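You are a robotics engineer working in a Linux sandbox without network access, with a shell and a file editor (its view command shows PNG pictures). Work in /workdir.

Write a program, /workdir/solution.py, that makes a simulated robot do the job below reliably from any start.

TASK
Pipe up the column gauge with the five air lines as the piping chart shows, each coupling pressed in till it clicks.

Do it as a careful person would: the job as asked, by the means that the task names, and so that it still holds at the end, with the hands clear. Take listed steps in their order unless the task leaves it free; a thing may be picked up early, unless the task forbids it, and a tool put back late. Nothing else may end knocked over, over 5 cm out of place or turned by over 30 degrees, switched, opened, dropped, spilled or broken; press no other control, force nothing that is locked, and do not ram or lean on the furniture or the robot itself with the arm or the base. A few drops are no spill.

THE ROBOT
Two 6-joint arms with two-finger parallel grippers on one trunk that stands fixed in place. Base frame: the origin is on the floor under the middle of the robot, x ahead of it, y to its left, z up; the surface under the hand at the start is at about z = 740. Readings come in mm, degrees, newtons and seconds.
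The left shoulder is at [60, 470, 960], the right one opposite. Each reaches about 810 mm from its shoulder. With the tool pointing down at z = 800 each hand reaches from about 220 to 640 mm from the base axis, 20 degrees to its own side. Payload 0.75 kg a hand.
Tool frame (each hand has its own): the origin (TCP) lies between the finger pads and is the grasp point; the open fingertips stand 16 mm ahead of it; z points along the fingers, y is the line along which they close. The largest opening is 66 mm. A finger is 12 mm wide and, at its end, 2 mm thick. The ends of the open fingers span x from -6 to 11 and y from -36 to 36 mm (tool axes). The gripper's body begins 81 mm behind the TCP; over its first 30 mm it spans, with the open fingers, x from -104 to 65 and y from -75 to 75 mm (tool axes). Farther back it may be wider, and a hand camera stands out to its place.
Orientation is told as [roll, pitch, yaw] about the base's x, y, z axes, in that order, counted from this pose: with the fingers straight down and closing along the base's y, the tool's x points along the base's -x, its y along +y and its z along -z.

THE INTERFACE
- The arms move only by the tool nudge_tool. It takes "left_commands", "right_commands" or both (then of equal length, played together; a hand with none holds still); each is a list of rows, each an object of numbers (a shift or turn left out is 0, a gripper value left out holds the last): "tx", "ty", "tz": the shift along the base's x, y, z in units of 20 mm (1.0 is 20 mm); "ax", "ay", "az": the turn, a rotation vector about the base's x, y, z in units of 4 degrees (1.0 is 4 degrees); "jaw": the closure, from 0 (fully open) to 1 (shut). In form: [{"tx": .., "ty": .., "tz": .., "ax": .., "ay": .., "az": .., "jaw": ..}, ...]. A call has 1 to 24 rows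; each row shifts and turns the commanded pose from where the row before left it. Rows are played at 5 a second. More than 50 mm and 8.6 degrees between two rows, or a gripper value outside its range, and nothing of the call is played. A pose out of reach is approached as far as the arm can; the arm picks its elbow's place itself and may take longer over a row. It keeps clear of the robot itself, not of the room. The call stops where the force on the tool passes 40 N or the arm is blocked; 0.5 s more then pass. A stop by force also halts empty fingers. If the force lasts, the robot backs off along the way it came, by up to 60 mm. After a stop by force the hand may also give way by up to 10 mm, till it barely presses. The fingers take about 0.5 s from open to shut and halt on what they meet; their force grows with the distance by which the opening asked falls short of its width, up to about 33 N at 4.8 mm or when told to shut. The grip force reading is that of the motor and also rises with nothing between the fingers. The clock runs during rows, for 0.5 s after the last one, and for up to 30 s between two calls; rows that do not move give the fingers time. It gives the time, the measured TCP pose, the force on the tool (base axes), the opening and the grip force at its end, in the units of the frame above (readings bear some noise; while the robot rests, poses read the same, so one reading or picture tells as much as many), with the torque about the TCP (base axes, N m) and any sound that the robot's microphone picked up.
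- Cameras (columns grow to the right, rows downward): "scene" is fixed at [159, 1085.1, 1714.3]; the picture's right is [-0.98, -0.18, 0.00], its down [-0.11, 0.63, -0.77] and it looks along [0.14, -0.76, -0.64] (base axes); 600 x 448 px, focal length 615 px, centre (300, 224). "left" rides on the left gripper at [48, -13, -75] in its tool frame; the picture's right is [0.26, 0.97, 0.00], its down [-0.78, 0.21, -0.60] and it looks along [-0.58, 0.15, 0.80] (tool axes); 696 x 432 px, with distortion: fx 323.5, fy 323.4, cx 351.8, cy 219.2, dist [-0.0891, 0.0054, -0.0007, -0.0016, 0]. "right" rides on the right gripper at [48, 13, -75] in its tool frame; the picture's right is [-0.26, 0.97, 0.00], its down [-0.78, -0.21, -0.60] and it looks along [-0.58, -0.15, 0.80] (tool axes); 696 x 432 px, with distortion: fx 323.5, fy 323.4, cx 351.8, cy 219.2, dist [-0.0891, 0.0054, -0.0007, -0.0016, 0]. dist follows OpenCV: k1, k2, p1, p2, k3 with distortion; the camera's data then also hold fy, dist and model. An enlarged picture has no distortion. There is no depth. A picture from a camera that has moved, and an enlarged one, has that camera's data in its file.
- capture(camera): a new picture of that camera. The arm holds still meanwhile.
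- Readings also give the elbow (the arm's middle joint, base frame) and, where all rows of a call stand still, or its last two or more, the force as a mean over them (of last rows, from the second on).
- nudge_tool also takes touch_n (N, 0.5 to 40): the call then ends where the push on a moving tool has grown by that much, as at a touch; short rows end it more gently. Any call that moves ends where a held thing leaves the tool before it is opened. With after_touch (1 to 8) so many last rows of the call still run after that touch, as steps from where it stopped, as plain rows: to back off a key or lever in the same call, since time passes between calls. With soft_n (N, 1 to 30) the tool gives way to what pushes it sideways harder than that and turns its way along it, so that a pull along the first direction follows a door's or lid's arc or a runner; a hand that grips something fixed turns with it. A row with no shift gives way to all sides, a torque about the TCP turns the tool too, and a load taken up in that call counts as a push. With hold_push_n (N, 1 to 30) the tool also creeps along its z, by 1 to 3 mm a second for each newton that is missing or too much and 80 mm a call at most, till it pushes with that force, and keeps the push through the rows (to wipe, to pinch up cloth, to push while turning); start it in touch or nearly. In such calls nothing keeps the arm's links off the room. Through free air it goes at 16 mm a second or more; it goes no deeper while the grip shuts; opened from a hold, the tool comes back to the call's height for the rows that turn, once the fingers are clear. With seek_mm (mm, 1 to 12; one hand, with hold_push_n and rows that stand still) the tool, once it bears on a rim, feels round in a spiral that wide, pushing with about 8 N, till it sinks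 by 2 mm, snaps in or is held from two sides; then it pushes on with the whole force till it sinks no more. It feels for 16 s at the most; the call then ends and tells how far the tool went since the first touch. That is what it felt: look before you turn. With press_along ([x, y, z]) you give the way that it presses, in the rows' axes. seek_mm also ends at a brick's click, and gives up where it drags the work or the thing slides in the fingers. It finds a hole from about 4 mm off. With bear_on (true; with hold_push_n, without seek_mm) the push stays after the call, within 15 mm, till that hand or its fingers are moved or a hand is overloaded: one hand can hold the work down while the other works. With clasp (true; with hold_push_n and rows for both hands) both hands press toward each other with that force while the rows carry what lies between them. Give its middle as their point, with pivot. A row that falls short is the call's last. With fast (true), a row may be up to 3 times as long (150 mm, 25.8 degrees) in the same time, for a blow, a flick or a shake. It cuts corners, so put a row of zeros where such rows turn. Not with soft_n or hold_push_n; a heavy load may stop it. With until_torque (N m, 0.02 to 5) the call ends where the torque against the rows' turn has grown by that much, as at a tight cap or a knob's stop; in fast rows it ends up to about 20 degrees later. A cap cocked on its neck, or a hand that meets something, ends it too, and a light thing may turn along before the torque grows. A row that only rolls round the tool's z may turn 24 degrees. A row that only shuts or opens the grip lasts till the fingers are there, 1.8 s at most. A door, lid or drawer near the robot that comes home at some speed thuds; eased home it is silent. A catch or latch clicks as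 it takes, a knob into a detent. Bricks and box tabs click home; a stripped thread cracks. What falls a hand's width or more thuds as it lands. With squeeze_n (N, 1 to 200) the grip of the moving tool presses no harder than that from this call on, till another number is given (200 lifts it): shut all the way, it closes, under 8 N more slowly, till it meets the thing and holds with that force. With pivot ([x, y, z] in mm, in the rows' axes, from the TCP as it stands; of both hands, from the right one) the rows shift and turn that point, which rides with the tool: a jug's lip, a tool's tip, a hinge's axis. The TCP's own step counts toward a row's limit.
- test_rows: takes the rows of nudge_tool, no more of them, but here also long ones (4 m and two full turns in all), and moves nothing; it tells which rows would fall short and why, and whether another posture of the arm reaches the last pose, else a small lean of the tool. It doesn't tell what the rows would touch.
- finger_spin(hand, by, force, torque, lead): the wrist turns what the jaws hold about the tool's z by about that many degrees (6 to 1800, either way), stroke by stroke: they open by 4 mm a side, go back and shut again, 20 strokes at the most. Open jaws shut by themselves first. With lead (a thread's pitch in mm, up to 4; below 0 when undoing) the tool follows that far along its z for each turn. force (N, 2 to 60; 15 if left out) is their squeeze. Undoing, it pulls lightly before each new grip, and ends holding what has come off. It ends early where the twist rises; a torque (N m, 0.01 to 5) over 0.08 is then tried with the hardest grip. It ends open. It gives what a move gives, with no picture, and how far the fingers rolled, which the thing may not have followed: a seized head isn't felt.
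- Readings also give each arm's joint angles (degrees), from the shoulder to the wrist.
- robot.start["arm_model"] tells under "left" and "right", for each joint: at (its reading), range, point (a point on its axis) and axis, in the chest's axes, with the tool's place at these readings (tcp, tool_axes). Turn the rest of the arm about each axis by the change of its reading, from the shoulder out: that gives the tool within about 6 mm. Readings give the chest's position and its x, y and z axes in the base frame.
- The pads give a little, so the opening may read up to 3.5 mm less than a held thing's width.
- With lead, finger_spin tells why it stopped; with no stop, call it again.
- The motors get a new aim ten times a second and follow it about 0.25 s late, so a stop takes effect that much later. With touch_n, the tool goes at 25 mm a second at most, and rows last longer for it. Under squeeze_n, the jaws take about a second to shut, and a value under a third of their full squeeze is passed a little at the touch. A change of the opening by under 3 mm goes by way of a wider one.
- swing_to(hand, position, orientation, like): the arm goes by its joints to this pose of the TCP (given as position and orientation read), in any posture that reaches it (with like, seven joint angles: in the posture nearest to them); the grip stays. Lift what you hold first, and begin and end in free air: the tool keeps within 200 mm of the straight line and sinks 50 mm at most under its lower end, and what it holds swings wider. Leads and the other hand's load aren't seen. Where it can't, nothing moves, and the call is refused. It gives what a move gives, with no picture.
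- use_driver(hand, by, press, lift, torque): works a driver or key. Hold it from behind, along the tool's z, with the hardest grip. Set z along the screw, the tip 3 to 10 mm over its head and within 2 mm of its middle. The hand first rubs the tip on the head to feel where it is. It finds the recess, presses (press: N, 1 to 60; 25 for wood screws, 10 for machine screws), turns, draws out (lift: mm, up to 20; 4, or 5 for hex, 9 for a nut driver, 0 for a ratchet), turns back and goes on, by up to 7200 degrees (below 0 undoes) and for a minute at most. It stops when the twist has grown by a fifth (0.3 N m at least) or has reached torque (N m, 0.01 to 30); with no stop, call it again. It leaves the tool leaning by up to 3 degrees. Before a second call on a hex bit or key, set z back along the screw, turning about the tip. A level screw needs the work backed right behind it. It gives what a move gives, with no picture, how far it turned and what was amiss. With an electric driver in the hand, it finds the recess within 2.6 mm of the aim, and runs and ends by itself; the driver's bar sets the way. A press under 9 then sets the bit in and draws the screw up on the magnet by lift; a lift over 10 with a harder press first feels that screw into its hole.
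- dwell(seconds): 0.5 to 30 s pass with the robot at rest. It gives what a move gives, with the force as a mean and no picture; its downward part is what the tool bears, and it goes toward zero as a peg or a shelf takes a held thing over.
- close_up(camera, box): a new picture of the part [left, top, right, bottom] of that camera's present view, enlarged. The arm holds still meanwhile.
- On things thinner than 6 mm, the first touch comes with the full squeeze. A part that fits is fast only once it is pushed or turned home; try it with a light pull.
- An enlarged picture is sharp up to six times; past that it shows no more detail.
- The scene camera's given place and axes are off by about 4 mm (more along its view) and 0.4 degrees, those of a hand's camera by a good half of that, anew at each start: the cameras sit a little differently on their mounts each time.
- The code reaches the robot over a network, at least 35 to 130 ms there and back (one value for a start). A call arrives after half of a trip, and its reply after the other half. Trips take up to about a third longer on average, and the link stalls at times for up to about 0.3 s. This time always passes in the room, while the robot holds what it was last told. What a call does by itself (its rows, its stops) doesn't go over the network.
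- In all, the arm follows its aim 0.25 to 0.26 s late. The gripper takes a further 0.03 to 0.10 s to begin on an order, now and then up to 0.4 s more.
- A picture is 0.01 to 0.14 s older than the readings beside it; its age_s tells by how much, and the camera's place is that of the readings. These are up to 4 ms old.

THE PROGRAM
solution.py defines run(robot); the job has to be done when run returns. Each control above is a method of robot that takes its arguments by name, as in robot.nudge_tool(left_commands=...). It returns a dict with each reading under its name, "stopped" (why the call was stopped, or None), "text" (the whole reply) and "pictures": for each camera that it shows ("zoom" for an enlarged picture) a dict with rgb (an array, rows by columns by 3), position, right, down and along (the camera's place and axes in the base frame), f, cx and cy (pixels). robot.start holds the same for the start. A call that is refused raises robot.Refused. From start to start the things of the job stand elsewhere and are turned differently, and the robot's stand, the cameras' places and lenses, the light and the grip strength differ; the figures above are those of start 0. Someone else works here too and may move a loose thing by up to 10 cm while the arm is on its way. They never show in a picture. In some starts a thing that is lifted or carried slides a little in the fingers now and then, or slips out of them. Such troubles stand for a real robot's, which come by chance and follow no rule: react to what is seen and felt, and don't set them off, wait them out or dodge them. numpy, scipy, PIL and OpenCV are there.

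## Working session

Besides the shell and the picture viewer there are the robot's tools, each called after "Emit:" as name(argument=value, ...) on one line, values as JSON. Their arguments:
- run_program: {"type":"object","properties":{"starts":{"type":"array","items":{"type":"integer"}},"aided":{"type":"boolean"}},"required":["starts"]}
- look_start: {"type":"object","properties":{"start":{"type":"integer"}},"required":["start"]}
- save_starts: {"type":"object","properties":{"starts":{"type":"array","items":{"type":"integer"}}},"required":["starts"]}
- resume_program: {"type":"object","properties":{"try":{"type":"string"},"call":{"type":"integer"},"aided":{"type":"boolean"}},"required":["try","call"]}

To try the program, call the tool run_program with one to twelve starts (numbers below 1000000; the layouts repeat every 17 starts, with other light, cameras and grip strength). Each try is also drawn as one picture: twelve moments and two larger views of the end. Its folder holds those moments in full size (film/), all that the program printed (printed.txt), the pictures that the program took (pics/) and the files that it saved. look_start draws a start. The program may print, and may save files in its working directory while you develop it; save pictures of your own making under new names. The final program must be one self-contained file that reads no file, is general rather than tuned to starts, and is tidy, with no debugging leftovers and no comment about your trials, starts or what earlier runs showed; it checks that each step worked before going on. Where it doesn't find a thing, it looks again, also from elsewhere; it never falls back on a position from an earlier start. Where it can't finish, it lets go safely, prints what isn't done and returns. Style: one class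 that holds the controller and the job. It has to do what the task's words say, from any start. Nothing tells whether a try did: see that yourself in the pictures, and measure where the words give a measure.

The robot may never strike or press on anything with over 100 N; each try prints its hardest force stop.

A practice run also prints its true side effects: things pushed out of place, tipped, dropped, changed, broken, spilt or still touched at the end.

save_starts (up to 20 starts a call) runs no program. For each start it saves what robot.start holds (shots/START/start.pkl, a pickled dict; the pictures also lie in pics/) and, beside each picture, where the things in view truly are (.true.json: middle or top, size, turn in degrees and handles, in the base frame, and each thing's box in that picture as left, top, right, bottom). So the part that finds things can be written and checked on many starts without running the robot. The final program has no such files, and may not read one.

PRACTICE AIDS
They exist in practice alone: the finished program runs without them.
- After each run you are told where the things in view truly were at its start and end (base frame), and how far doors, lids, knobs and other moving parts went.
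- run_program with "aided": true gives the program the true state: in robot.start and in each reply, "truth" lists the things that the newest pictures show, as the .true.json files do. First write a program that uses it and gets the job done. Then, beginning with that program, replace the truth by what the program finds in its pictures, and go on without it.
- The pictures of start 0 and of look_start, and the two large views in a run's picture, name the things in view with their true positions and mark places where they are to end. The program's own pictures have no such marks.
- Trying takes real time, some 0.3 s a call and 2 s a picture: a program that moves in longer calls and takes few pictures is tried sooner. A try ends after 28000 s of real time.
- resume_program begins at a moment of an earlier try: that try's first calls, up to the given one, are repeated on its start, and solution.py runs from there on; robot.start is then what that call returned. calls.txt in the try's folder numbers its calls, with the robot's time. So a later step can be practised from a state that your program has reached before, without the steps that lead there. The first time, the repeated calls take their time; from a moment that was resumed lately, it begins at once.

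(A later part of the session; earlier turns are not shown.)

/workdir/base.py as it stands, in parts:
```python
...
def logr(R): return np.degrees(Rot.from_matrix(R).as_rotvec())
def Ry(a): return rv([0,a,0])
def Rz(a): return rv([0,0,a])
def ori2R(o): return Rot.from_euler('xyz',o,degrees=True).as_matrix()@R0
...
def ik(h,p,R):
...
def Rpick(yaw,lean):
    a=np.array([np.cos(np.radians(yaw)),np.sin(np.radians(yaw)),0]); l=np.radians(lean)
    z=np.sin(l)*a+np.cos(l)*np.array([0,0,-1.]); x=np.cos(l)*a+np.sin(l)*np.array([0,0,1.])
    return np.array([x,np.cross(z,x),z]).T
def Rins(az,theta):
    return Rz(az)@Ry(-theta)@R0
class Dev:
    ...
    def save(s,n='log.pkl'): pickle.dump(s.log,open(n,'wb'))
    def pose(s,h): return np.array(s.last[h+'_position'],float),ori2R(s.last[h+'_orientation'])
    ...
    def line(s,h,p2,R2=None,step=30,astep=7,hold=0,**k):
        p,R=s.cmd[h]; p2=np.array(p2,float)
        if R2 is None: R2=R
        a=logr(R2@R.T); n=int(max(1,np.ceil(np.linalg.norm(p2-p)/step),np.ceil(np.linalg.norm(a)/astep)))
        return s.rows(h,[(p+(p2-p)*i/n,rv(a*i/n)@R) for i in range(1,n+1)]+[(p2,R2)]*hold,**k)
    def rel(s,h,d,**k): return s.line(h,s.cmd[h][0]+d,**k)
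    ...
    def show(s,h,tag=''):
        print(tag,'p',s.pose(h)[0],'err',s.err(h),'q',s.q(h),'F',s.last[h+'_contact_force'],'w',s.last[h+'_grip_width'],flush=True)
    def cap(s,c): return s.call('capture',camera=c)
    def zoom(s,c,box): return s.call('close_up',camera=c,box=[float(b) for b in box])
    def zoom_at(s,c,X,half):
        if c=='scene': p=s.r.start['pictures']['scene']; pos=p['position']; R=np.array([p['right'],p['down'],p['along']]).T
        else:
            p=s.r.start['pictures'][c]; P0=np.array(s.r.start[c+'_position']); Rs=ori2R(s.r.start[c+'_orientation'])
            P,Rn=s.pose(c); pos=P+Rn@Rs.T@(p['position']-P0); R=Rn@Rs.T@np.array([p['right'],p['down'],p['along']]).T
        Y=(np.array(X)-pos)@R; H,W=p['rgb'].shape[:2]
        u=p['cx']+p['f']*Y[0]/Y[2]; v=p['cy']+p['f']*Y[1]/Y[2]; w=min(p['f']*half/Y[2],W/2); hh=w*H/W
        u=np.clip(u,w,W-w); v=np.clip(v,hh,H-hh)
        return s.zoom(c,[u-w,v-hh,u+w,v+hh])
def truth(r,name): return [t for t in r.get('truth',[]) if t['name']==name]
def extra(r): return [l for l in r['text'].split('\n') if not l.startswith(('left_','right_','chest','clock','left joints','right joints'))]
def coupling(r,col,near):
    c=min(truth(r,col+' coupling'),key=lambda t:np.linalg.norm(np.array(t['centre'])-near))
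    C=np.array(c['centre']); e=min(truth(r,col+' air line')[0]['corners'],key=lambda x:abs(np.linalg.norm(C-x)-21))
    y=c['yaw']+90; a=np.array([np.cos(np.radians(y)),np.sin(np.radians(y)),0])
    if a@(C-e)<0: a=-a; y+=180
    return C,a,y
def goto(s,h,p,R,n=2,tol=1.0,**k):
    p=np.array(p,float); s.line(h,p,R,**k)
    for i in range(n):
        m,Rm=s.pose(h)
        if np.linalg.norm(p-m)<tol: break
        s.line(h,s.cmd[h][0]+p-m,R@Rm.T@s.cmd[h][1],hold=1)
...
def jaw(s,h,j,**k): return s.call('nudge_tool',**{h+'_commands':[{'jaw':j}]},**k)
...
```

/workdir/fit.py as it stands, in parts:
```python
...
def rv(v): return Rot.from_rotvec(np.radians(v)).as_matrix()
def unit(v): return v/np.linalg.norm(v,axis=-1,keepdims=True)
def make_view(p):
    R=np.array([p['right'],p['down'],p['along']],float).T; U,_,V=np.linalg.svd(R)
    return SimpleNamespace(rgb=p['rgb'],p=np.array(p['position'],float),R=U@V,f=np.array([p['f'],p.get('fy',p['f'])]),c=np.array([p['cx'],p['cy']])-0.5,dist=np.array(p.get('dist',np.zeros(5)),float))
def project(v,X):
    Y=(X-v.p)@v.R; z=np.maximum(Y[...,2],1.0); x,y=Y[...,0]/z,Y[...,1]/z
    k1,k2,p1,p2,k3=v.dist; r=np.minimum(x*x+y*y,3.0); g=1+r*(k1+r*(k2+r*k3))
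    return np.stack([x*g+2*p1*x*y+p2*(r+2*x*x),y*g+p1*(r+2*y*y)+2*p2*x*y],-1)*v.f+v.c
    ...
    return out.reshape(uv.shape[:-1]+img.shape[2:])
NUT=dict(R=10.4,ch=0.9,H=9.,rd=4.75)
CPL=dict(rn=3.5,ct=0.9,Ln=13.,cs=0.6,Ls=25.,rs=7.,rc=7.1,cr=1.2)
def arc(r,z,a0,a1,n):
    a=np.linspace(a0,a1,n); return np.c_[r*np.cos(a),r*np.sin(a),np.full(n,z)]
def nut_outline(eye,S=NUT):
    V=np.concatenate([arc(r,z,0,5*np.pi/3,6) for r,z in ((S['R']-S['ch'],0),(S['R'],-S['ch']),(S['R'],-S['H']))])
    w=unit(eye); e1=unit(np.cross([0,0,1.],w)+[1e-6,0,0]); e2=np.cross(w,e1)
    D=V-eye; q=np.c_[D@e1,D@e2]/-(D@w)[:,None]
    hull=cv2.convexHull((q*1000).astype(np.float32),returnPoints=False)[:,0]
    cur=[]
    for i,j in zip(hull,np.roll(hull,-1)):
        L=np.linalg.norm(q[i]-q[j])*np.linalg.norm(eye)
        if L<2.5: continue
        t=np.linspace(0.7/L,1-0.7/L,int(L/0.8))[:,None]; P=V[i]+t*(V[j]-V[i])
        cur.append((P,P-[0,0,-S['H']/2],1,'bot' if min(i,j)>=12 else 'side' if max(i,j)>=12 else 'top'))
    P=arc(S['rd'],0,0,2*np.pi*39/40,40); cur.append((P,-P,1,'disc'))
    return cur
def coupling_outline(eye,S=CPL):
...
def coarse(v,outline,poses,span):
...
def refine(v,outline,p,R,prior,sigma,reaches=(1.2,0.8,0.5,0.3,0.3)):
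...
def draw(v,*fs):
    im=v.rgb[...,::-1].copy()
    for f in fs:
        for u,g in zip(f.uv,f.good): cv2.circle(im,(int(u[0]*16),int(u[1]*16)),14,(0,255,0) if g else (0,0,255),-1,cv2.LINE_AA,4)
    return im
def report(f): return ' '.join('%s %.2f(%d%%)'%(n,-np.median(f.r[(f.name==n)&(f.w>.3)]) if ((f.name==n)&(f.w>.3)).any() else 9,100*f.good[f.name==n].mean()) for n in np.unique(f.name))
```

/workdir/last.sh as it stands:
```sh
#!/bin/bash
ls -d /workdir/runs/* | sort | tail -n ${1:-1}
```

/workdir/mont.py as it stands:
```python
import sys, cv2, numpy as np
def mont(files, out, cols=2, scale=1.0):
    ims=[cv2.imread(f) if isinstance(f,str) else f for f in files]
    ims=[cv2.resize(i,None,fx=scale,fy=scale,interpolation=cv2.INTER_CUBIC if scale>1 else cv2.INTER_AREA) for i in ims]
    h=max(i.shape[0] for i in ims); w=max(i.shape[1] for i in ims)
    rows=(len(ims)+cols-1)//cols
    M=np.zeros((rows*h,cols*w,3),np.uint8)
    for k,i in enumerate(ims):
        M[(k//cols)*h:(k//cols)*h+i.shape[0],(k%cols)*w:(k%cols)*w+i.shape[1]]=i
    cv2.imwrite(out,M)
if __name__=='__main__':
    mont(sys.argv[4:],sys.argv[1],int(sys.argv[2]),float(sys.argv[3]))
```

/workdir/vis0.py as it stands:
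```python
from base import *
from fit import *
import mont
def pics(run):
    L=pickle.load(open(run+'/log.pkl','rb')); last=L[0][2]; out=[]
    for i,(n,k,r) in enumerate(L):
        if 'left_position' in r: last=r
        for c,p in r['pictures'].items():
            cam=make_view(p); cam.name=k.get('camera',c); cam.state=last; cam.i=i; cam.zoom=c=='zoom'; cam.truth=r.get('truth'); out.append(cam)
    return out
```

View /workdir/v/a.png

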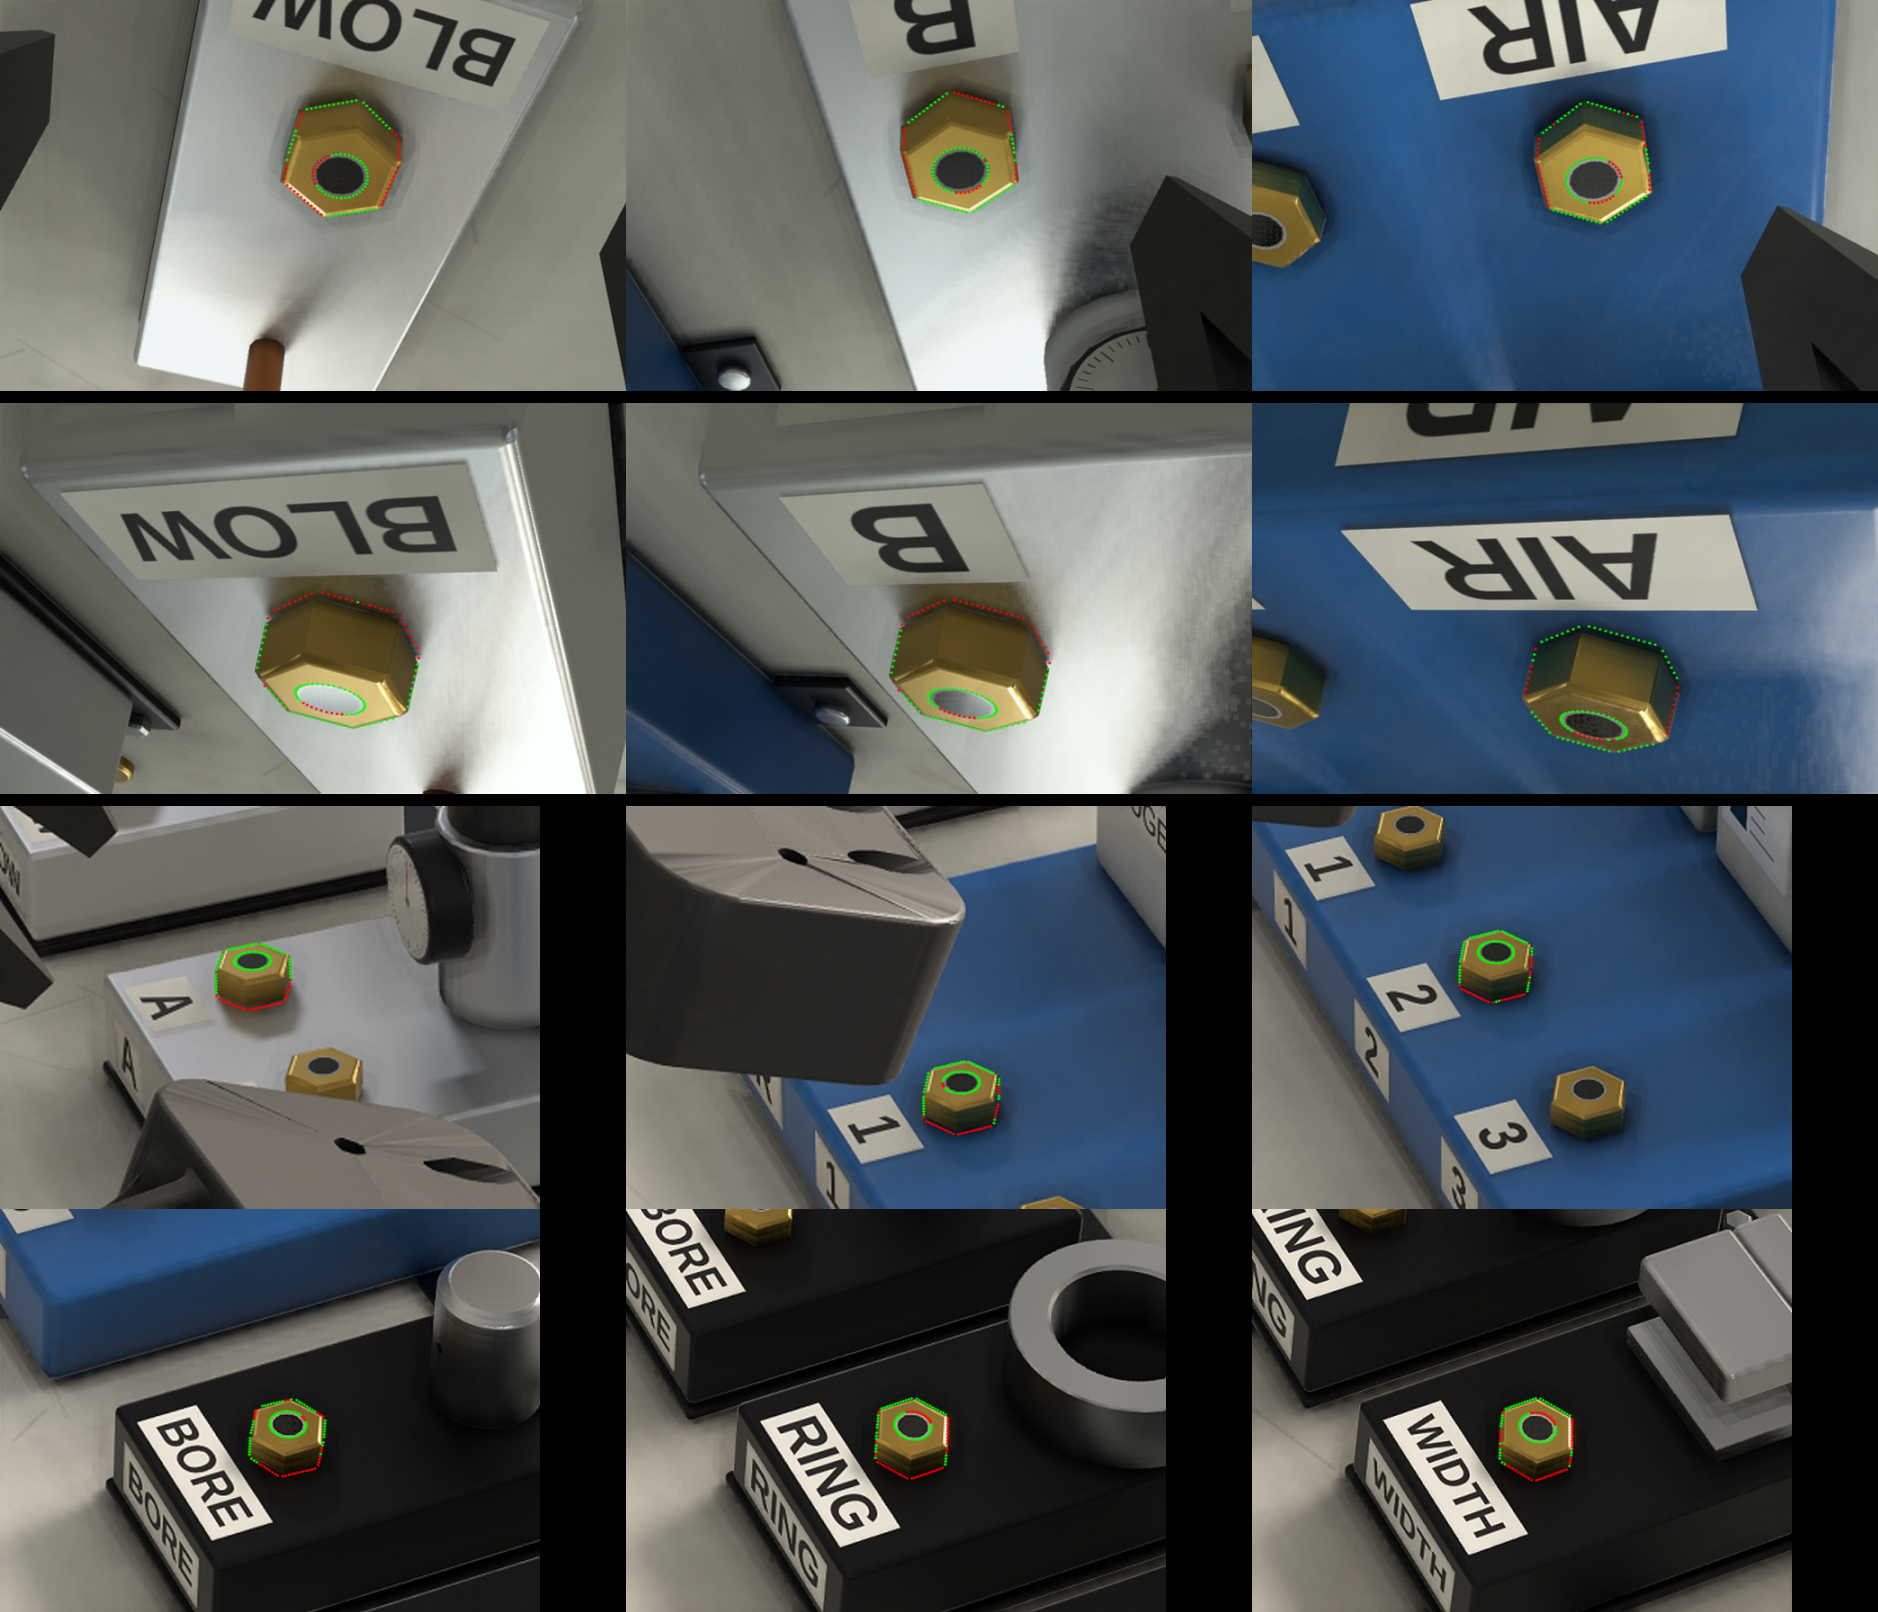

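```bash
cd /workdir; python3 - <<'E'
s=open('fit.py').read()
s=s.replace("""((S['R']-S['ch'],0),(S['R'],-S['ch']),(S['R'],-S['H']))])""","""((S['R']-S['ch'],0),(S['R'],-S['cz']),(S['R'],-S['H']))])""")
s=s.replace("NUT=dict(R=10.4,ch=0.9,H=9.,rd=4.75)","NUT=dict(R=10.4,ch=0.9,cz=0.9,H=7.2,rd=4.75,zd=0.1)")
s=s.replace("        if L<2.5: continue\n","        if L<2.5 or min(i,j)>=12: continue\n")
s=s.replace("P=arc(S['rd'],0,0,","P=arc(S['rd'],S['zd'],0,")
open('fit.py','w').write(s)
E
cat > t.py <<'E'
from vis0 import *
from scipy.optimize import least_squares
np.set_printoptions(precision=3)
P=[c for c in pics('runs/006_start4') if c.zoom]
ports={2:446,3:278,4:149,5:446,6:278,7:149,9:333,10:89,11:29,12:-145,13:-235,14:-325}
st={}
for k,y in ports.items():
    v=P[k]; X=np.array([589,y,782.]); w=unit(X-v.p)
    sc,p,R=coarse(v,nut_outline,[(X+w*d,Rz(0)) for d in ((-12,-6,0,6,12) if k<8 else (0,))],14)
    f=refine(v,nut_outline,p,R,(p,R),[10,10,10,6,6,10]); st[k]=f
def cost(S,ks):
    c=0
    for k in ks:
        v=P[k]; f=st[k]; f=refine(v,lambda e:nut_outline(e,S),f.p,f.R,(f.p,f.R),[10,10,10,6,6,10],(0.4,0.3)); st[k]=f
        c+=np.sum(f.w*np.log1p((f.r/0.05)**2))/f.w.sum()
    return c/len(ks)
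S=dict(NUT); ks=range(2,8)
for it in range(3):
    for n,stp in (('rd',.05),('ch',.1),('cz',.1),('zd',.08)):
        cs=[cost({**S,n:S[n]+d*stp},ks) for d in (-2,-1,0,1,2)]; S[n]+=(np.argmin(cs)-2)*stp
        print(n,S[n],np.array(cs))
NUT.update(S); cost(S,ks)
for k in ks: print(k,st[k].p,logr(st[k].R),report(st[k]))
for z in (780,782,784):
  for k in range(9,15):
    v=P[k]; d=st[k].p-v.p; p=v.p+d*(z-v.p[2])/d[2]
    f=refine(v,nut_outline,p,np.eye(3),(p,np.eye(3)),[50,50,50,.3,.3,3]); print(z,p,'size ratio %.4f'%(np.linalg.norm(p-v.p)/np.linalg.norm(f.p-v.p)),report(f))
E
python3 t.py
```

```text
rd 4.65 [0.593 0.676 0.802 0.929 1.053]
ch 1.1 [0.688 0.637 0.59  0.551 0.51 ]
cz 0.7 [0.448 0.473 0.504 0.559 0.613]
zd 0.18 [0.636 0.536 0.448 0.394 0.414]
rd 4.65 [0.538 0.411 0.391 0.49  0.67 ]
ch 1.2000000000000002 [0.445 0.417 0.393 0.385 0.387]
cz 0.6 [0.435 0.373 0.387 0.466 0.539]
zd 0.26 [0.564 0.45  0.369 0.364 0.454]
rd 4.6000000000000005 [0.468 0.355 0.361 0.504 0.724]
ch 1.3000000000000003 [0.38  0.369 0.357 0.348 0.353]
cz 0.6 [0.552 0.416 0.348 0.405 0.481]
zd 0.26 [0.535 0.404 0.348 0.399 0.514]
2 [587.983 449.818 777.073] [-1.103  2.11  -2.049] disc -0.01(100%) side -0.08(60%) top -0.00(96%)
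3 [588.814 282.76  776.643] [ 0.435  1.812 -1.774] disc -0.01(100%) side 0.01(100%) top 0.00(100%)
4 [588.614 154.92  778.483] [ 1.553  2.429 -1.499] disc 0.01(100%) side 0.03(100%) top 0.00(93%)
5 [601.952 446.289 787.175] [-0.569 -3.06  -1.888] disc -0.01(100%) side -0.00(100%) top -0.00(100%)
6 [603.933 277.276 787.779] [-0.419 -3.046 -1.679] disc -0.01(100%) side -0.02(100%) top -0.00(100%)
7 [603.576 150.107 789.2  ] [-0.133 -3.291 -0.547] disc 0.01(100%) side 0.00(92%) top -0.00(100%)
780 [593.612 331.345 780.   ] size ratio 0.9919 disc -0.01(100%) side -0.00(100%) top -0.01(100%)
780 [592.256  86.154 780.   ] size ratio 1.0035 disc -0.00(100%) side -0.10(58%) top 0.00(100%)
780 [591.829  25.784 780.   ] size ratio 1.0030 disc -0.02(100%) side -0.11(58%) top -0.01(100%)
780 [ 591.005 -149.599  780.   ] size ratio 1.0304 disc 0.04(100%) side 0.06(100%) top 0.02(100%)
780 [ 590.648 -239.924  780.   ] size ratio 1.0298 disc 0.04(95%) side -0.05(100%) top 0.05(78%)
780 [ 590.04  -330.136  780.   ] size ratio 1.0274 disc 0.03(100%) side -0.05(70%) top 0.04(69%)
782 [592.61  328.268 782.   ] size ratio 0.9894 disc -0.01(100%) side -0.00(100%) top -0.01(100%)
782 [591.257  83.72  782.   ] size ratio 1.0010 disc -0.00(100%) side -0.10(58%) top 0.00(100%)
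782 [590.831  23.508 782.   ] size ratio 1.0005 disc -0.02(100%) side -0.11(58%) top -0.02(100%)
782 [ 590.009 -151.414  782.   ] size ratio 1.0277 disc 0.04(100%) side 0.06(100%) top 0.02(100%)
782 [ 589.654 -241.502  782.   ] size ratio 1.0272 disc 0.04(95%) side -0.05(100%) top 0.04(78%)
782 [ 589.047 -331.477  782.   ] size ratio 1.0248 disc 0.03(100%) side -0.05(70%) top 0.04(69%)
784 [591.607 325.191 784.   ] size ratio 0.9870 disc -0.01(100%) side -0.00(100%) top -0.01(100%)
784 [590.258  81.286 784.   ] size ratio 0.9985 disc -0.00(100%) side -0.10(58%) top 0.00(100%)
784 [589.833  21.233 784.   ] size ratio 0.9980 disc -0.02(100%) side -0.11(58%) top -0.02(100%)
784 [ 589.013 -153.229  784.   ] size ratio 1.0251 disc 0.04(100%) side 0.06(100%) top 0.02(100%)
784 [ 588.659 -243.08   784.   ] size ratio 1.0249 disc 0.04(92%) side -0.05(100%) top 0.05(78%)
784 [ 588.054 -332.818  784.   ] size ratio 1.0223 disc 0.03(100%) side -0.05(70%) top 0.04(69%)
```

```bash
cd /workdir; sed -i "s/^NUT=.*/NUT=dict(R=10.4,ch=1.2,cz=0.65,H=7.2,rd=4.6,zd=0.26)/" fit.py; cat > t.py <<'E'
from vis0 import *
np.set_printoptions(precision=2)
P6=[c for c in pics('runs/006_start4') if c.zoom]
P4=[c for c in pics('runs/004_start4') if c.zoom and c.name=='left']
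P5=[c for c in pics('runs/005_start4') if c.zoom and c.name=='left']
def frame(a,y): 
    y=unit(y-a*(a@y)); return np.array([np.cross(y,a),y,a]).T
ims=[];st=[]
for v,C,yaw in ((P6[0],[418,256,747],82),(P6[1],[507,372,747],85),(P4[0],[408,532,747],80)):
    C=np.array(C,float); w=unit(C-v.p); up=np.array([0,0,1.])
    poses=[(C+w*d,frame(Rz(yaw+a)[:,0],up)) for d in (-8,-4,0,4,8) for a in (-6,-3,0,3,6)]
    sc,p,R=coarse(v,coupling_outline,poses,14)
    f=refine(v,coupling_outline,p,R,(p,R),[10,10,10,8,8,.01]); st.append([v,f])
    print('%.2f'%sc,f.p,f.R[:,2],'%.2f'%f.share,report(f),np.sqrt(np.diag(f.cov))); ims.append(draw(v,f))
for v in [P4[1]]+P5:
    tp=np.array(v.state['left_position']); Rt=ori2R(v.state['left_orientation'])
    poses=[]
    for th in range(30,75,5):
        Rc=Rt@Ry(th)
        for z in (5,9,13): poses.append((tp+Rt@[0,0,z]+Rc[:,2]*13,Rc))
    sc,p,R=coarse(v,coupling_outline,poses,6)
    f=refine(v,coupling_outline,p,R,(p,R),[10,10,10,8,8,.01]); st.append([v,f])
    print('%.2f'%sc,(f.p-tp)@Rt,logr(Rt.T@f.R),'%.2f'%f.share,report(f),np.sqrt(np.diag(f.cov))); ims.append(draw(v,f))
mont.mont(ims,'v/a.png',3,.9)
def cost(S):
    c=0
    for s in st[:4]:
        v,f=s; f=refine(v,lambda e:coupling_outline(e,S),f.p,f.R,(f.p,f.R),[10,10,10,6,6,.01],(0.5,0.3)); s[1]=f
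        c+=np.sum(f.w*np.log1p((f.r/0.05)**2))/f.w.sum()
    return c/4
S=dict(CPL)
for it in range(3):
    for n,stp in (('rn',.05),('rc',.05),('Ln',.2),('Ls',.2),('ct',.15),('cs',.15)):
        cs=[cost({**S,n:S[n]+d*stp}) for d in (-2,-1,0,1,2)]; S[n]+=(np.argmin(cs)-2)*stp
        print(n,round(S[n],2),np.array(cs))
cost(S)
for v,f in st: print(f.p,f.R[:,2],report(f))
E
python3 t.py
```

```text
0.71 [417.01 264.76 747.58] [0.1  0.99 0.05] 0.69 collar -0.02(100%) joint -0.02(88%) nose -0.11(50%) rim 0.21(33%) sleeve 0.16(50%) tip -0.04(77%) [0.03 0.36 0.07 0.59 0.11 0.01]
0.78 [504.31 378.76 748.12] [0.04 1.   0.01] 0.82 collar -0.01(100%) joint -0.01(100%) nose -0.14(50%) rim 0.18(33%) sleeve 0.07(100%) tip -0.04(88%) [0.03 0.34 0.07 0.53 0.1  0.01]
0.59 [407.07 541.7  747.19] [0.13 0.99 0.08] 0.64 collar -0.02(100%) joint -0.05(65%) nose -0.00(46%) rim 0.04(54%) sleeve 0.15(50%) tip 9.00(0%) [0.03 0.34 0.09 0.75 0.11 0.01]
0.75 [14.3  -0.03 20.81] [ 0.41 60.18 -0.21] 0.51 collar -0.24(12%) joint -0.02(73%) nose -0.03(50%) rim 0.04(54%) sleeve 0.01(100%) tip 9.00(0%) [0.34 0.05 0.13 0.18 0.75 0.01]
0.33 [14.14  0.09 20.72] [-1.4  57.13  0.73] 0.31 collar 9.00(0%) joint 9.00(0%) nose -0.13(43%) rim 0.00(95%) sleeve 0.01(27%) tip -0.00(100%) [0.71 0.07 0.28 0.28 0.55 0.01]
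0.34 [16.65 -0.48 14.62] [-0.6  72.69  0.42] 0.35 collar 9.00(0%) joint 9.00(0%) nose -0.02(80%) rim -0.00(87%) sleeve 0.03(33%) tip 0.03(55%) [0.55 0.06 0.09 0.21 0.75 0.01]
rn 3.4 [1.   1.12 1.2  1.26 1.31]
rc 7.0 [0.77 0.87 1.   1.11 1.23]
Ln 12.8 [0.87 0.66 0.76 0.95 0.93]
Ls 25.0 [1.06 0.81 0.67 0.83 1.  ]
ct 0.9 [0.68 0.67 0.66 0.67 0.68]
cs 0.6 [0.75 0.69 0.66 0.68 0.7 ]
rn 3.35 [0.77 0.64 0.67 0.78 0.89]
rc 6.95 [0.7  0.63 0.64 0.74 0.88]
Ln 12.8 [0.8  0.85 0.63 0.63 0.81]
Ls 24.8 [0.88 0.62 0.63 0.86 0.98]
ct 1.05 [0.64 0.62 0.62 0.61 0.62]
cs 0.45 [0.62 0.61 0.61 0.63 0.68]
rn 3.35 [0.78 0.66 0.6  0.68 0.81]
rc 6.95 [0.71 0.64 0.61 0.64 0.72]
Ln 12.8 [0.93 0.74 0.61 0.73 0.86]
Ls 24.8 [1.07 0.77 0.61 0.7  0.92]
ct 0.9 [0.6  0.6  0.61 0.62 0.63]
cs 0.45 [0.67 0.61 0.6  0.61 0.64]
[416.83 264.15 750.15] [0.1  0.99 0.02] collar -0.02(98%) joint -0.02(96%) nose -0.01(100%) rim 0.00(79%) sleeve 0.03(100%) tip 0.01(100%)
[504.21 378.3  750.07] [ 0.05  1.   -0.  ] collar 0.03(100%) joint -0.00(96%) nose -0.03(100%) rim -0.02(83%) sleeve -0.03(100%) tip 0.02(100%)
[406.83 540.77 749.39] [0.14 0.99 0.03] collar -0.01(100%) joint -0.01(88%) nose -0.00(90%) rim -0.01(87%) sleeve 0.03(97%) tip 9.00(0%)
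[509.27 474.01 878.2 ] [-0.04  0.03 -1.  ] collar -0.18(24%) joint 0.00(100%) nose 0.04(96%) rim 0.02(54%) sleeve -0.01(100%) tip 9.00(0%)
[577.67 457.3  812.5 ] [ 0.05 -0.01 -1.  ] collar 9.00(0%) joint 9.00(0%) nose -0.13(43%) rim 0.00(95%) sleeve 0.01(27%) tip -0.00(100%)
[595.62 448.47 809.67] [-0.17  0.14 -0.98] collar 9.00(0%) joint 9.00(0%) nose -0.02(80%) rim -0.00(87%) sleeve 0.03(33%) tip 0.03(55%)
```

View /workdir/v/a.png

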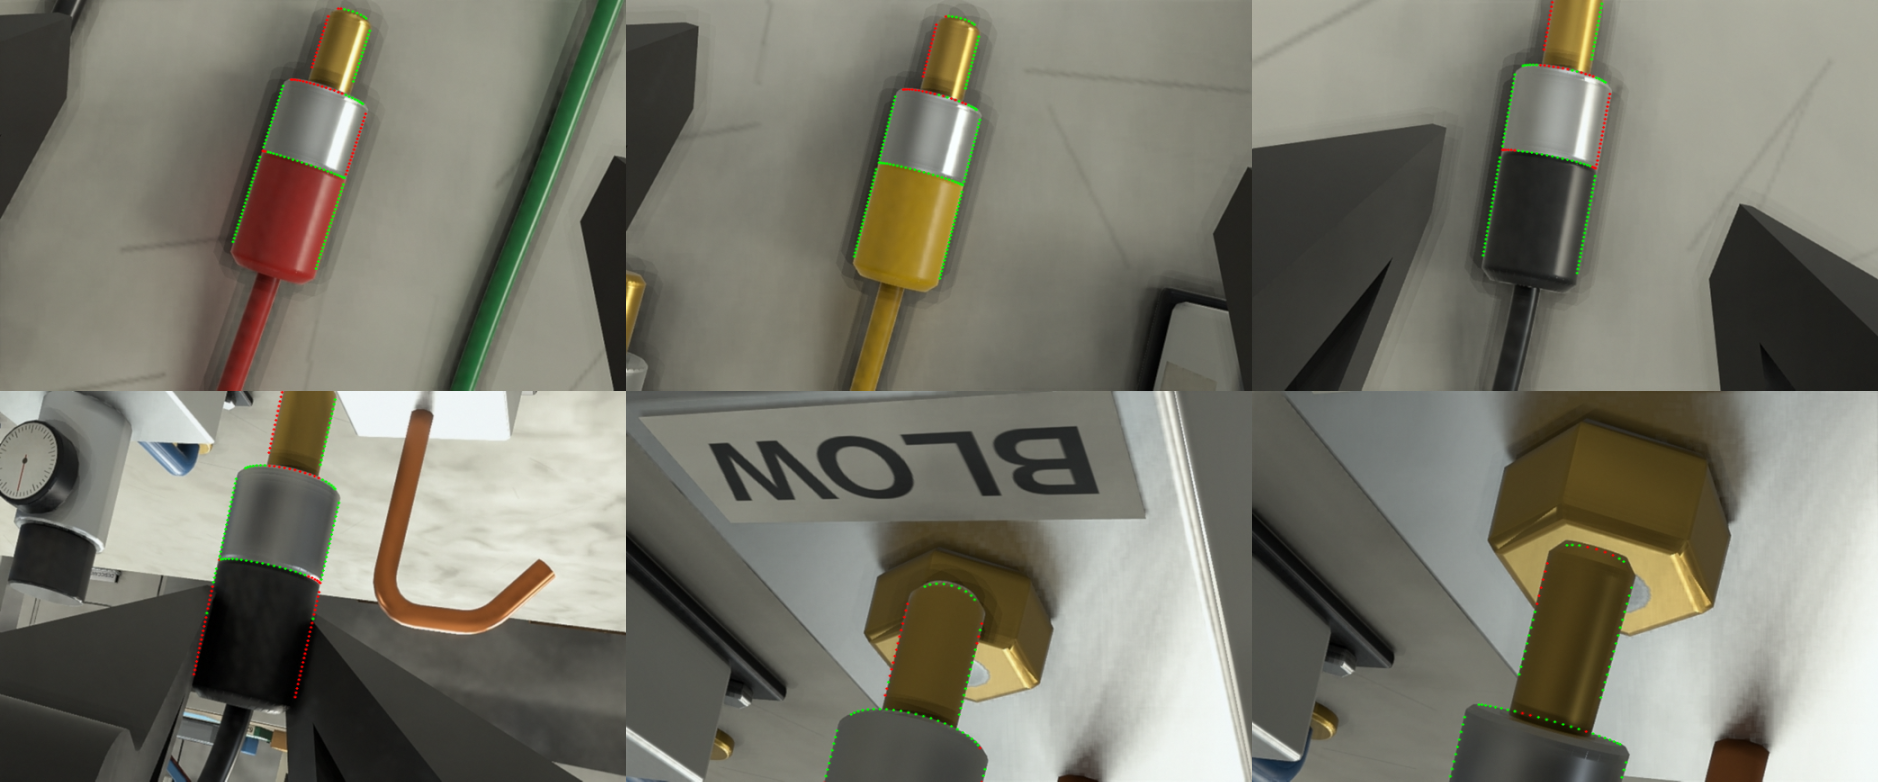

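```bash
cd /workdir; sed -i "s/^CPL=.*/CPL=dict(rn=3.4,ct=0.95,Ln=13.,cs=0.5,Ls=25.,rs=7.,rc=7.,cr=1.2)/" fit.py; cat > dev2.py <<'E'
def qof(h,p,R,near):
    s=ik(h,p,R); return min(s,key=lambda q:np.abs(q-near).sum()) if s else near*np.nan
def lag(d,h):
    q=d.q(h); return (qof(h,*d.cmd[h],q)-qof(h,*d.pose(h),q))[[0,1,3,4,5,6]]
def zoomX(d,h,X,margin=1.12,zmax=6):
    if not hasattr(d,'wide'): d.wide={}
    if h not in d.wide:
        v=make_view(d.cap(h)['pictures'][h]); p,R=d.pose(h); d.wide[h]=(v,(v.p-p)@R,R.T@v.R)
    v,o,M=d.wide[h]; p,R=d.pose(h); v.p=p+R@o; v.R=R@M
    uv=project(v,np.array(X)); lo,hi=uv.min(0),uv.max(0); c=(lo+hi)/2; hw=max((hi-lo)[0]/2*margin,(hi-lo)[1]/2*margin*696/432,348/zmax); hh=hw*432/696
    c=np.clip(c,[hw,hh],[696-hw,432-hh])
    r=d.zoom(h,[c[0]-hw,c[1]-hh,c[0]+hw,c[1]+hh]); z=make_view(r['pictures']['zoom']); z.truth=r.get('truth'); return z
def ball(c,r): return np.array(c)+r*np.r_[np.eye(3),-np.eye(3)]
N=[0]
def dump(v,*f):
    N[0]+=1; cv2.imwrite('fit%02d.png'%N[0],draw(v,*f))
def measure_held(d,h):
    tp,Rt=d.pose(h); poses=[]
    for th in range(40,80,5):
        Rc=Rt@Ry(th)
        for z in (6,9,12): poses.append((tp+Rt@[0,0,z]+Rc[:,2]*8,Rc))
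    c,Rc=poses[10]; v=zoomX(d,h,np.r_[ball(c+Rc[:,2]*22,6),ball(c-Rc[:,2]*10,7)])
    sc,p,R=coarse(v,coupling_outline,poses,8)
    f=refine(v,coupling_outline,p,R,(p,R),[10,10,10,8,8,.01]); dump(v,f)
    d.held=((f.p-tp)@Rt,Rt.T@f.R)
    print('HELD %.2f'%sc,np.round(d.held[0],2).tolist(),logr(d.held[1]),'%.2f'%f.share,report(f))
def measure_port(d,h,X,span,both=False):
    tp,Rt=d.pose(h); c=tp+Rt@d.held[0]; Rc=Rt@d.held[1]
    v=zoomX(d,h,np.r_[ball(X-[0,0,3],9+span/2),ball(c,4)] if both else ball(X-[0,0,3],10+span)); w=unit(X-v.p)
    sc,p,R=coarse(v,nut_outline,[(X+w*k,Rz(-1)) for k in np.arange(-span,span+1,4)],span)
    f=refine(v,nut_outline,p,R,(p,R),[10,10,10,6,6,10]); fs=[f]
    if both:
        g=refine(v,coupling_outline,c,Rc,(c,Rc),[1,1,1,2,2,.01]); fs.append(g); print('   held drift',(g.p-c)@Rt,logr(Rc.T@g.R),'%.2f'%g.share); c,Rc=g.p,g.R
    dump(v,*fs); tip=c+21.5*Rc[:,2]
    t=min(truth({'truth':v.truth or []},d.col+' coupling')+[dict(centre=[0,0,0],tilt=0)],key=lambda t:np.linalg.norm(t['centre']-tp))
    print('PORT %.2f'%sc,f.p,logr(f.R),'%.2f'%f.share,'tip-port',(tip-f.p)@f.R,'tilt',np.degrees(Rc[:,2]@f.R)[:2],'true',t['centre'],t['tilt'])
    return f
def aim(d,f,off):
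    Rh=d.held[1]; tp,Rt=d.pose(d.h); a=Rt@Rh[:,2]; b=-f.R[:,2]
    R=Rot.from_rotvec(np.cross(a,b)).as_matrix()@Rt
    return f.p+f.R@off-R@(d.held[0]+21.5*Rh[:,2]),R
def servo(d,h,p,R,n=8,tol=0.5,gain=1.0,v=False):
    for i in range(n):
        m,Rm=d.pose(h); e=p-m; a=logr(R@Rm.T)
        if v: print('     e',e,a,'lag',lag(d,h))
        if np.linalg.norm(e)<tol and np.linalg.norm(a)<1: break
        d.line(h,d.cmd[h][0]+gain*e,rv(a*gain)@d.cmd[h][1],step=10)
def pick(d,h,col,near,lean=33,back=5):
    C,a,y=coupling(d.last if 'truth' in d.last else d.r.start,col,near)
    R=Rpick(y,lean); tcp=C-a*back-11.6*R[:,2]
    d.line(h,tcp+[0,0,150],R); d.jaw(h,0.5)
    d.goto(h,tcp+[0,0,25],R,n=1)
    v=zoomX(d,h,ball(C,36)); w=unit(C-v.p); up=np.array([0,0,1.])
    fr=lambda a: np.array([np.cross(up,a),up,a]).T
    sc,p,Rc=coarse(v,coupling_outline,[(C+w*k,fr(Rz(y+b)[:,0])) for k in (-8,-4,0,4,8) for b in (-6,-3,0,3,6)],14)
    f=refine(v,coupling_outline,p,Rc,(p,Rc),[10,10,10,8,8,.01]); dump(v,f); print('TABLE',f.p-C,f.R[:,2],f.share)
    tcp=f.p-f.R[:,2]*back-11.6*R[:,2]
    servo(d,h,tcp+[0,0,10],R,n=3,tol=1)
    r=d.rel(h,[0,0,-30],step=5,touch_n=5); d.show(h,'touch'); print(d.pose(h)[0]-tcp)
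    r=d.jaw(h,1.0); d.line(h,d.pose(h)[0]+[0,0,110],step=15); d.col=col; d.h=h
E
cat > e1.py <<'E'
def run(robot):
    d=Dev(robot); h='left'
    try:
        d.line('right',[300,-350,1050])
        pick(d,h,'black',[408,532,747]); measure_held(d,h)
        X=np.array([589,446,782.]); R=Rins(-35,57)
        d.line(h,[520,480,880],R,step=20,astep=6)
        d.line(h,X+[-45,25,50],R); measure_held(d,h)
        f=measure_port(d,h,X,20)
        p,R=aim(d,f,[0,0,16]); d.line(h,p,R,step=10); servo(d,h,p,R,v=True)
        p,R=aim(d,f,[0,0,9]); servo(d,h,p,R,v=True)
        f=measure_port(d,h,f.p,6,True)
        p,R=aim(d,f,[0,0,6]); servo(d,h,p,R,v=True)
        f=measure_port(d,h,f.p,4,True)
        p,R=aim(d,f,[0,0,2]); servo(d,h,p,R,v=True)
        f2=measure_port(d,h,f.p,4,True)
        for i in range(14):
            r=d.rel(h,[0,0,-3]); tp,Rt=d.pose(h); print('tip',tp+Rt@(d.held[0]+21.5*d.held[1][:,2])-f.p,'F',r['left_contact_force'],lag(d,h),extra(r))
            if 'click' in r['text']: break
        measure_port(d,h,f.p,4,True)
    finally: d.save()
E
cat base.py fit.py dev2.py e1.py > solution.py
cat > show.sh <<'E'
#!/bin/bash
cd /workdir; D=$(./last.sh); python3 mont.py v/a.png ${1:-3} ${2:-0.9} $(ls $D/fit*.png | tail -n ${3:-12})
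E
```

```text
(no output)
```

Emit:
run_program(starts=[4], aided=true)

```text
start 4: the program ran to its end; ended at 65 s after 67 calls; force stops 0; side effects: ag black line a is still touched; picture: runs/007_start4/film.png
truly, at the start (base frame, mm): black air line middle [385.0, 362.0, 743.0]; black coupling middle [408.0, 532.0, 747.0], turned -10.0 degrees; black coupling middle [363.0, 192.0, 747.0], turned -10.0 degrees; blue air line middle [409.0, -147.0, 743.0]; blue coupling middle [382.0, 33.0, 747.0], turned 2.0 degrees; blue coupling middle [431.0, -327.0, 747.0], turned -1.0 degrees; yellow air line middle [497.0, 90.0, 742.0]; yellow coupling middle [507.0, 372.0, 747.0], turned -5.0 degrees; yellow coupling middle [488.0, -191.0, 747.0], turned -4.0 degrees; red air line middle [414.0, 46.0, 743.0]; red coupling middle [418.0, 256.0, 747.0], turned -8.0 degrees; red coupling middle [382.0, -159.0, 747.0], turned -108.0 degrees; green air line middle [447.0, 51.0, 742.0]; green coupling middle [464.0, 322.0, 747.0], turned -4.0 degrees; green coupling middle [430.0, -220.0, 747.0], turned -3.0 degrees
truly, at the end (base frame, mm): black air line middle [524.0, 354.0, 793.0]; black coupling middle [593.0, 448.0, 794.0], turned -32.0 degrees; blue air line middle [409.0, -147.0, 743.0]; blue coupling middle [382.0, 33.0, 747.0], turned 2.0 degrees; blue coupling middle [431.0, -327.0, 747.0], turned -1.0 degrees; yellow air line middle [497.0, 90.0, 742.0]; yellow coupling middle [507.0, 372.0, 747.0], turned -5.0 degrees; yellow coupling middle [488.0, -191.0, 747.0], turned -4.0 degrees; red air line middle [414.0, 46.0, 743.0]; red coupling middle [382.0, -159.0, 747.0], turned -108.0 degrees; green air line middle [447.0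, 51.0, 742.0]; green coupling middle [430.0, -220.0, 747.0], turned -3.0 degrees
1 -1. ] [0.  0.4 0.2] lag [ 0.2 -0.3 -0.1  0.5  0.3 -1.9]
     e [-0.7 -0.2 -0.1] [-0.2  0.3  0.3] lag [ 0.3 -0.4  0.1  0.6  0.2 -1.5]
     e [-0.5 -0.3  0.6] [-0.2  0.  -0.1] lag [ 0.2 -0.5  0.2  0.5  0.4 -1.4]
     e [-0.5  0.1  0.3] [-0.1  0.1 -0.1] lag [ 0.2 -0.5  0.3  0.2  0.5 -1.1]
   held drift [-0.1 -0.6 -0.5] [ 0.4 -0.1  0. ] 0.54
PORT 0.71 [602.2 447.9 786.5] [-0.4 -3.1 -1.8] 1.00 tip-port [-0.5 -1.2  6.6] tilt [ 0.  -0.3] true [589.0, 449.0, 808.0] 1
     e [ 0.1  0.8 -4.2] [-0.   0.1 -0. ] lag [ 0.1 -0.6  0.3  0.1  0.6 -1. ]
     e [ 0.8  1.4 -3.6] [-0.   0.   0.1] lag [-0.   0.1  0.   0.4  0.7 -1.5]
     e [2.5 1.1 1.5] [ 0.2 -0.5  0.1] lag [-0.1  0.1 -0.4  0.5  0.7 -1.7]
     e [ 0.7 -0.1  1.1] [ 0.3  0.  -0.2] lag [-0.   0.  -0.6 -0.1  0.5 -1.4]
     e [ 1.3 -0.6  2. ] [ 0.1 -0.2 -0.2] lag [ 0.  -0.1 -0.9 -0.4  0.4 -1. ]
     e [0.9 0.3 2.3] [-0.  -0.4 -0.1] lag [-0.  -0.3 -1.  -0.4  0.6 -1.1]
     e [-0.9  1.  -0. ] [-0.1  0.1  0.4] lag [-0.1 -0.4 -0.7  0.1  0.5 -1.3]
     e [-2.1  0.  -1.2] [0.1 0.4 0.1] lag [-0.1 -0.6 -0.3 -0.   0.3 -1.3]
   held drift [ 0.  -1.1 -0.6] [0.5 0.2 0. ] 0.55
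PORT 0.67 [601.4 447.7 786.3] [-0.6 -3.3 -2.7] 0.85 tip-port [0.9 1.6 2.1] tilt [-0.7 -0. ] true [590.0, 452.0, 803.0] 1
tip [1.5 2.1 1.7] F [-1.1, 0.0, 1.1] [ 0.1 -0.3  0.1  0.7  0.6 -1.8] []
tip [ 1.1  1.9 -0.9] F [-3.0, 0.1, 1.4] [ 0.1 -0.2 -0.1  0.6  0.6 -1.9] []
tip [ 1.8  1.  -1.3] F [-5.1, 0.5, 5.0] [ 0.   0.  -0.1  0.4  0.3 -1.8] []
tip [ 2.   0.8 -1.5] F [-7.0, -0.4, 8.2] [ 0.1  0.4 -0.1  0.7  0.2 -2.2] []
tip [ 2.9  0.8 -1.5] F [-9.1, -0.8, 10.6] [ 0.1  0.6 -0.2  0.5 -0.  -2.3] []
tip [ 3.7  0.2 -1.8] F [-8.1, -1.9, 11.9] [ 0.1  0.8 -0.1  0.6 -0.2 -2.5] []
tip [ 5.5 -0.6 -2.4] F [-7.1, 0.6, 14.5] [-0.1  1.  -0.   0.3 -0.2 -2.4] []
tip [ 5.1 -1.1 -7.3] F [-6.8, -0.5, 13.1] [-0.2  0.8 -0.   0.2 -0.1 -2. ] []
tip [ 5.6 -1.3 -7.6] F [-9.2, -0.7, 15.8] [-0.1  1.1 -0.   0.4 -0.2 -2.5] []
tip [ 6.6 -1.9 -8.1] F [-10.9, -1.4, 18.7] [-0.1  1.2 -0.   0.1 -0.5 -2.3] []
tip [ 7.3 -2.2 -8.4] F [-11.8, 0.0, 21.2] [-0.1  1.5 -0.1  0.  -0.8 -2.1] []
tip [ 7.9 -2.3 -9.2] F [-11.9, -1.2, 22.0] [-0.1  1.7 -0.1  0.1 -0.7 -2.4] []
tip [  8.9  -2.9 -11.7] F [-9.8, -2.5, 21.0] [-0.2  1.7  0.1  0.3 -0.8 -2.5] []
tip [  9.2  -3.4 -16.8] F [-7.4, -1.2, 19.0] [-0.3  1.4  0.2  0.2 -0.8 -2.1] []
   held drift [ 0.3 -0.   0.2] [ 1.4  0.1 -0. ] 0.15
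PORT 0.28 [602.1 449.  786.4] [-0.4 -2.9 -1.6] 0.66 tip-port [  8.3  -4.5 -17.6] tilt [ 1.9 -1.8] true [593.0, 448.0, 794.0] 12
```

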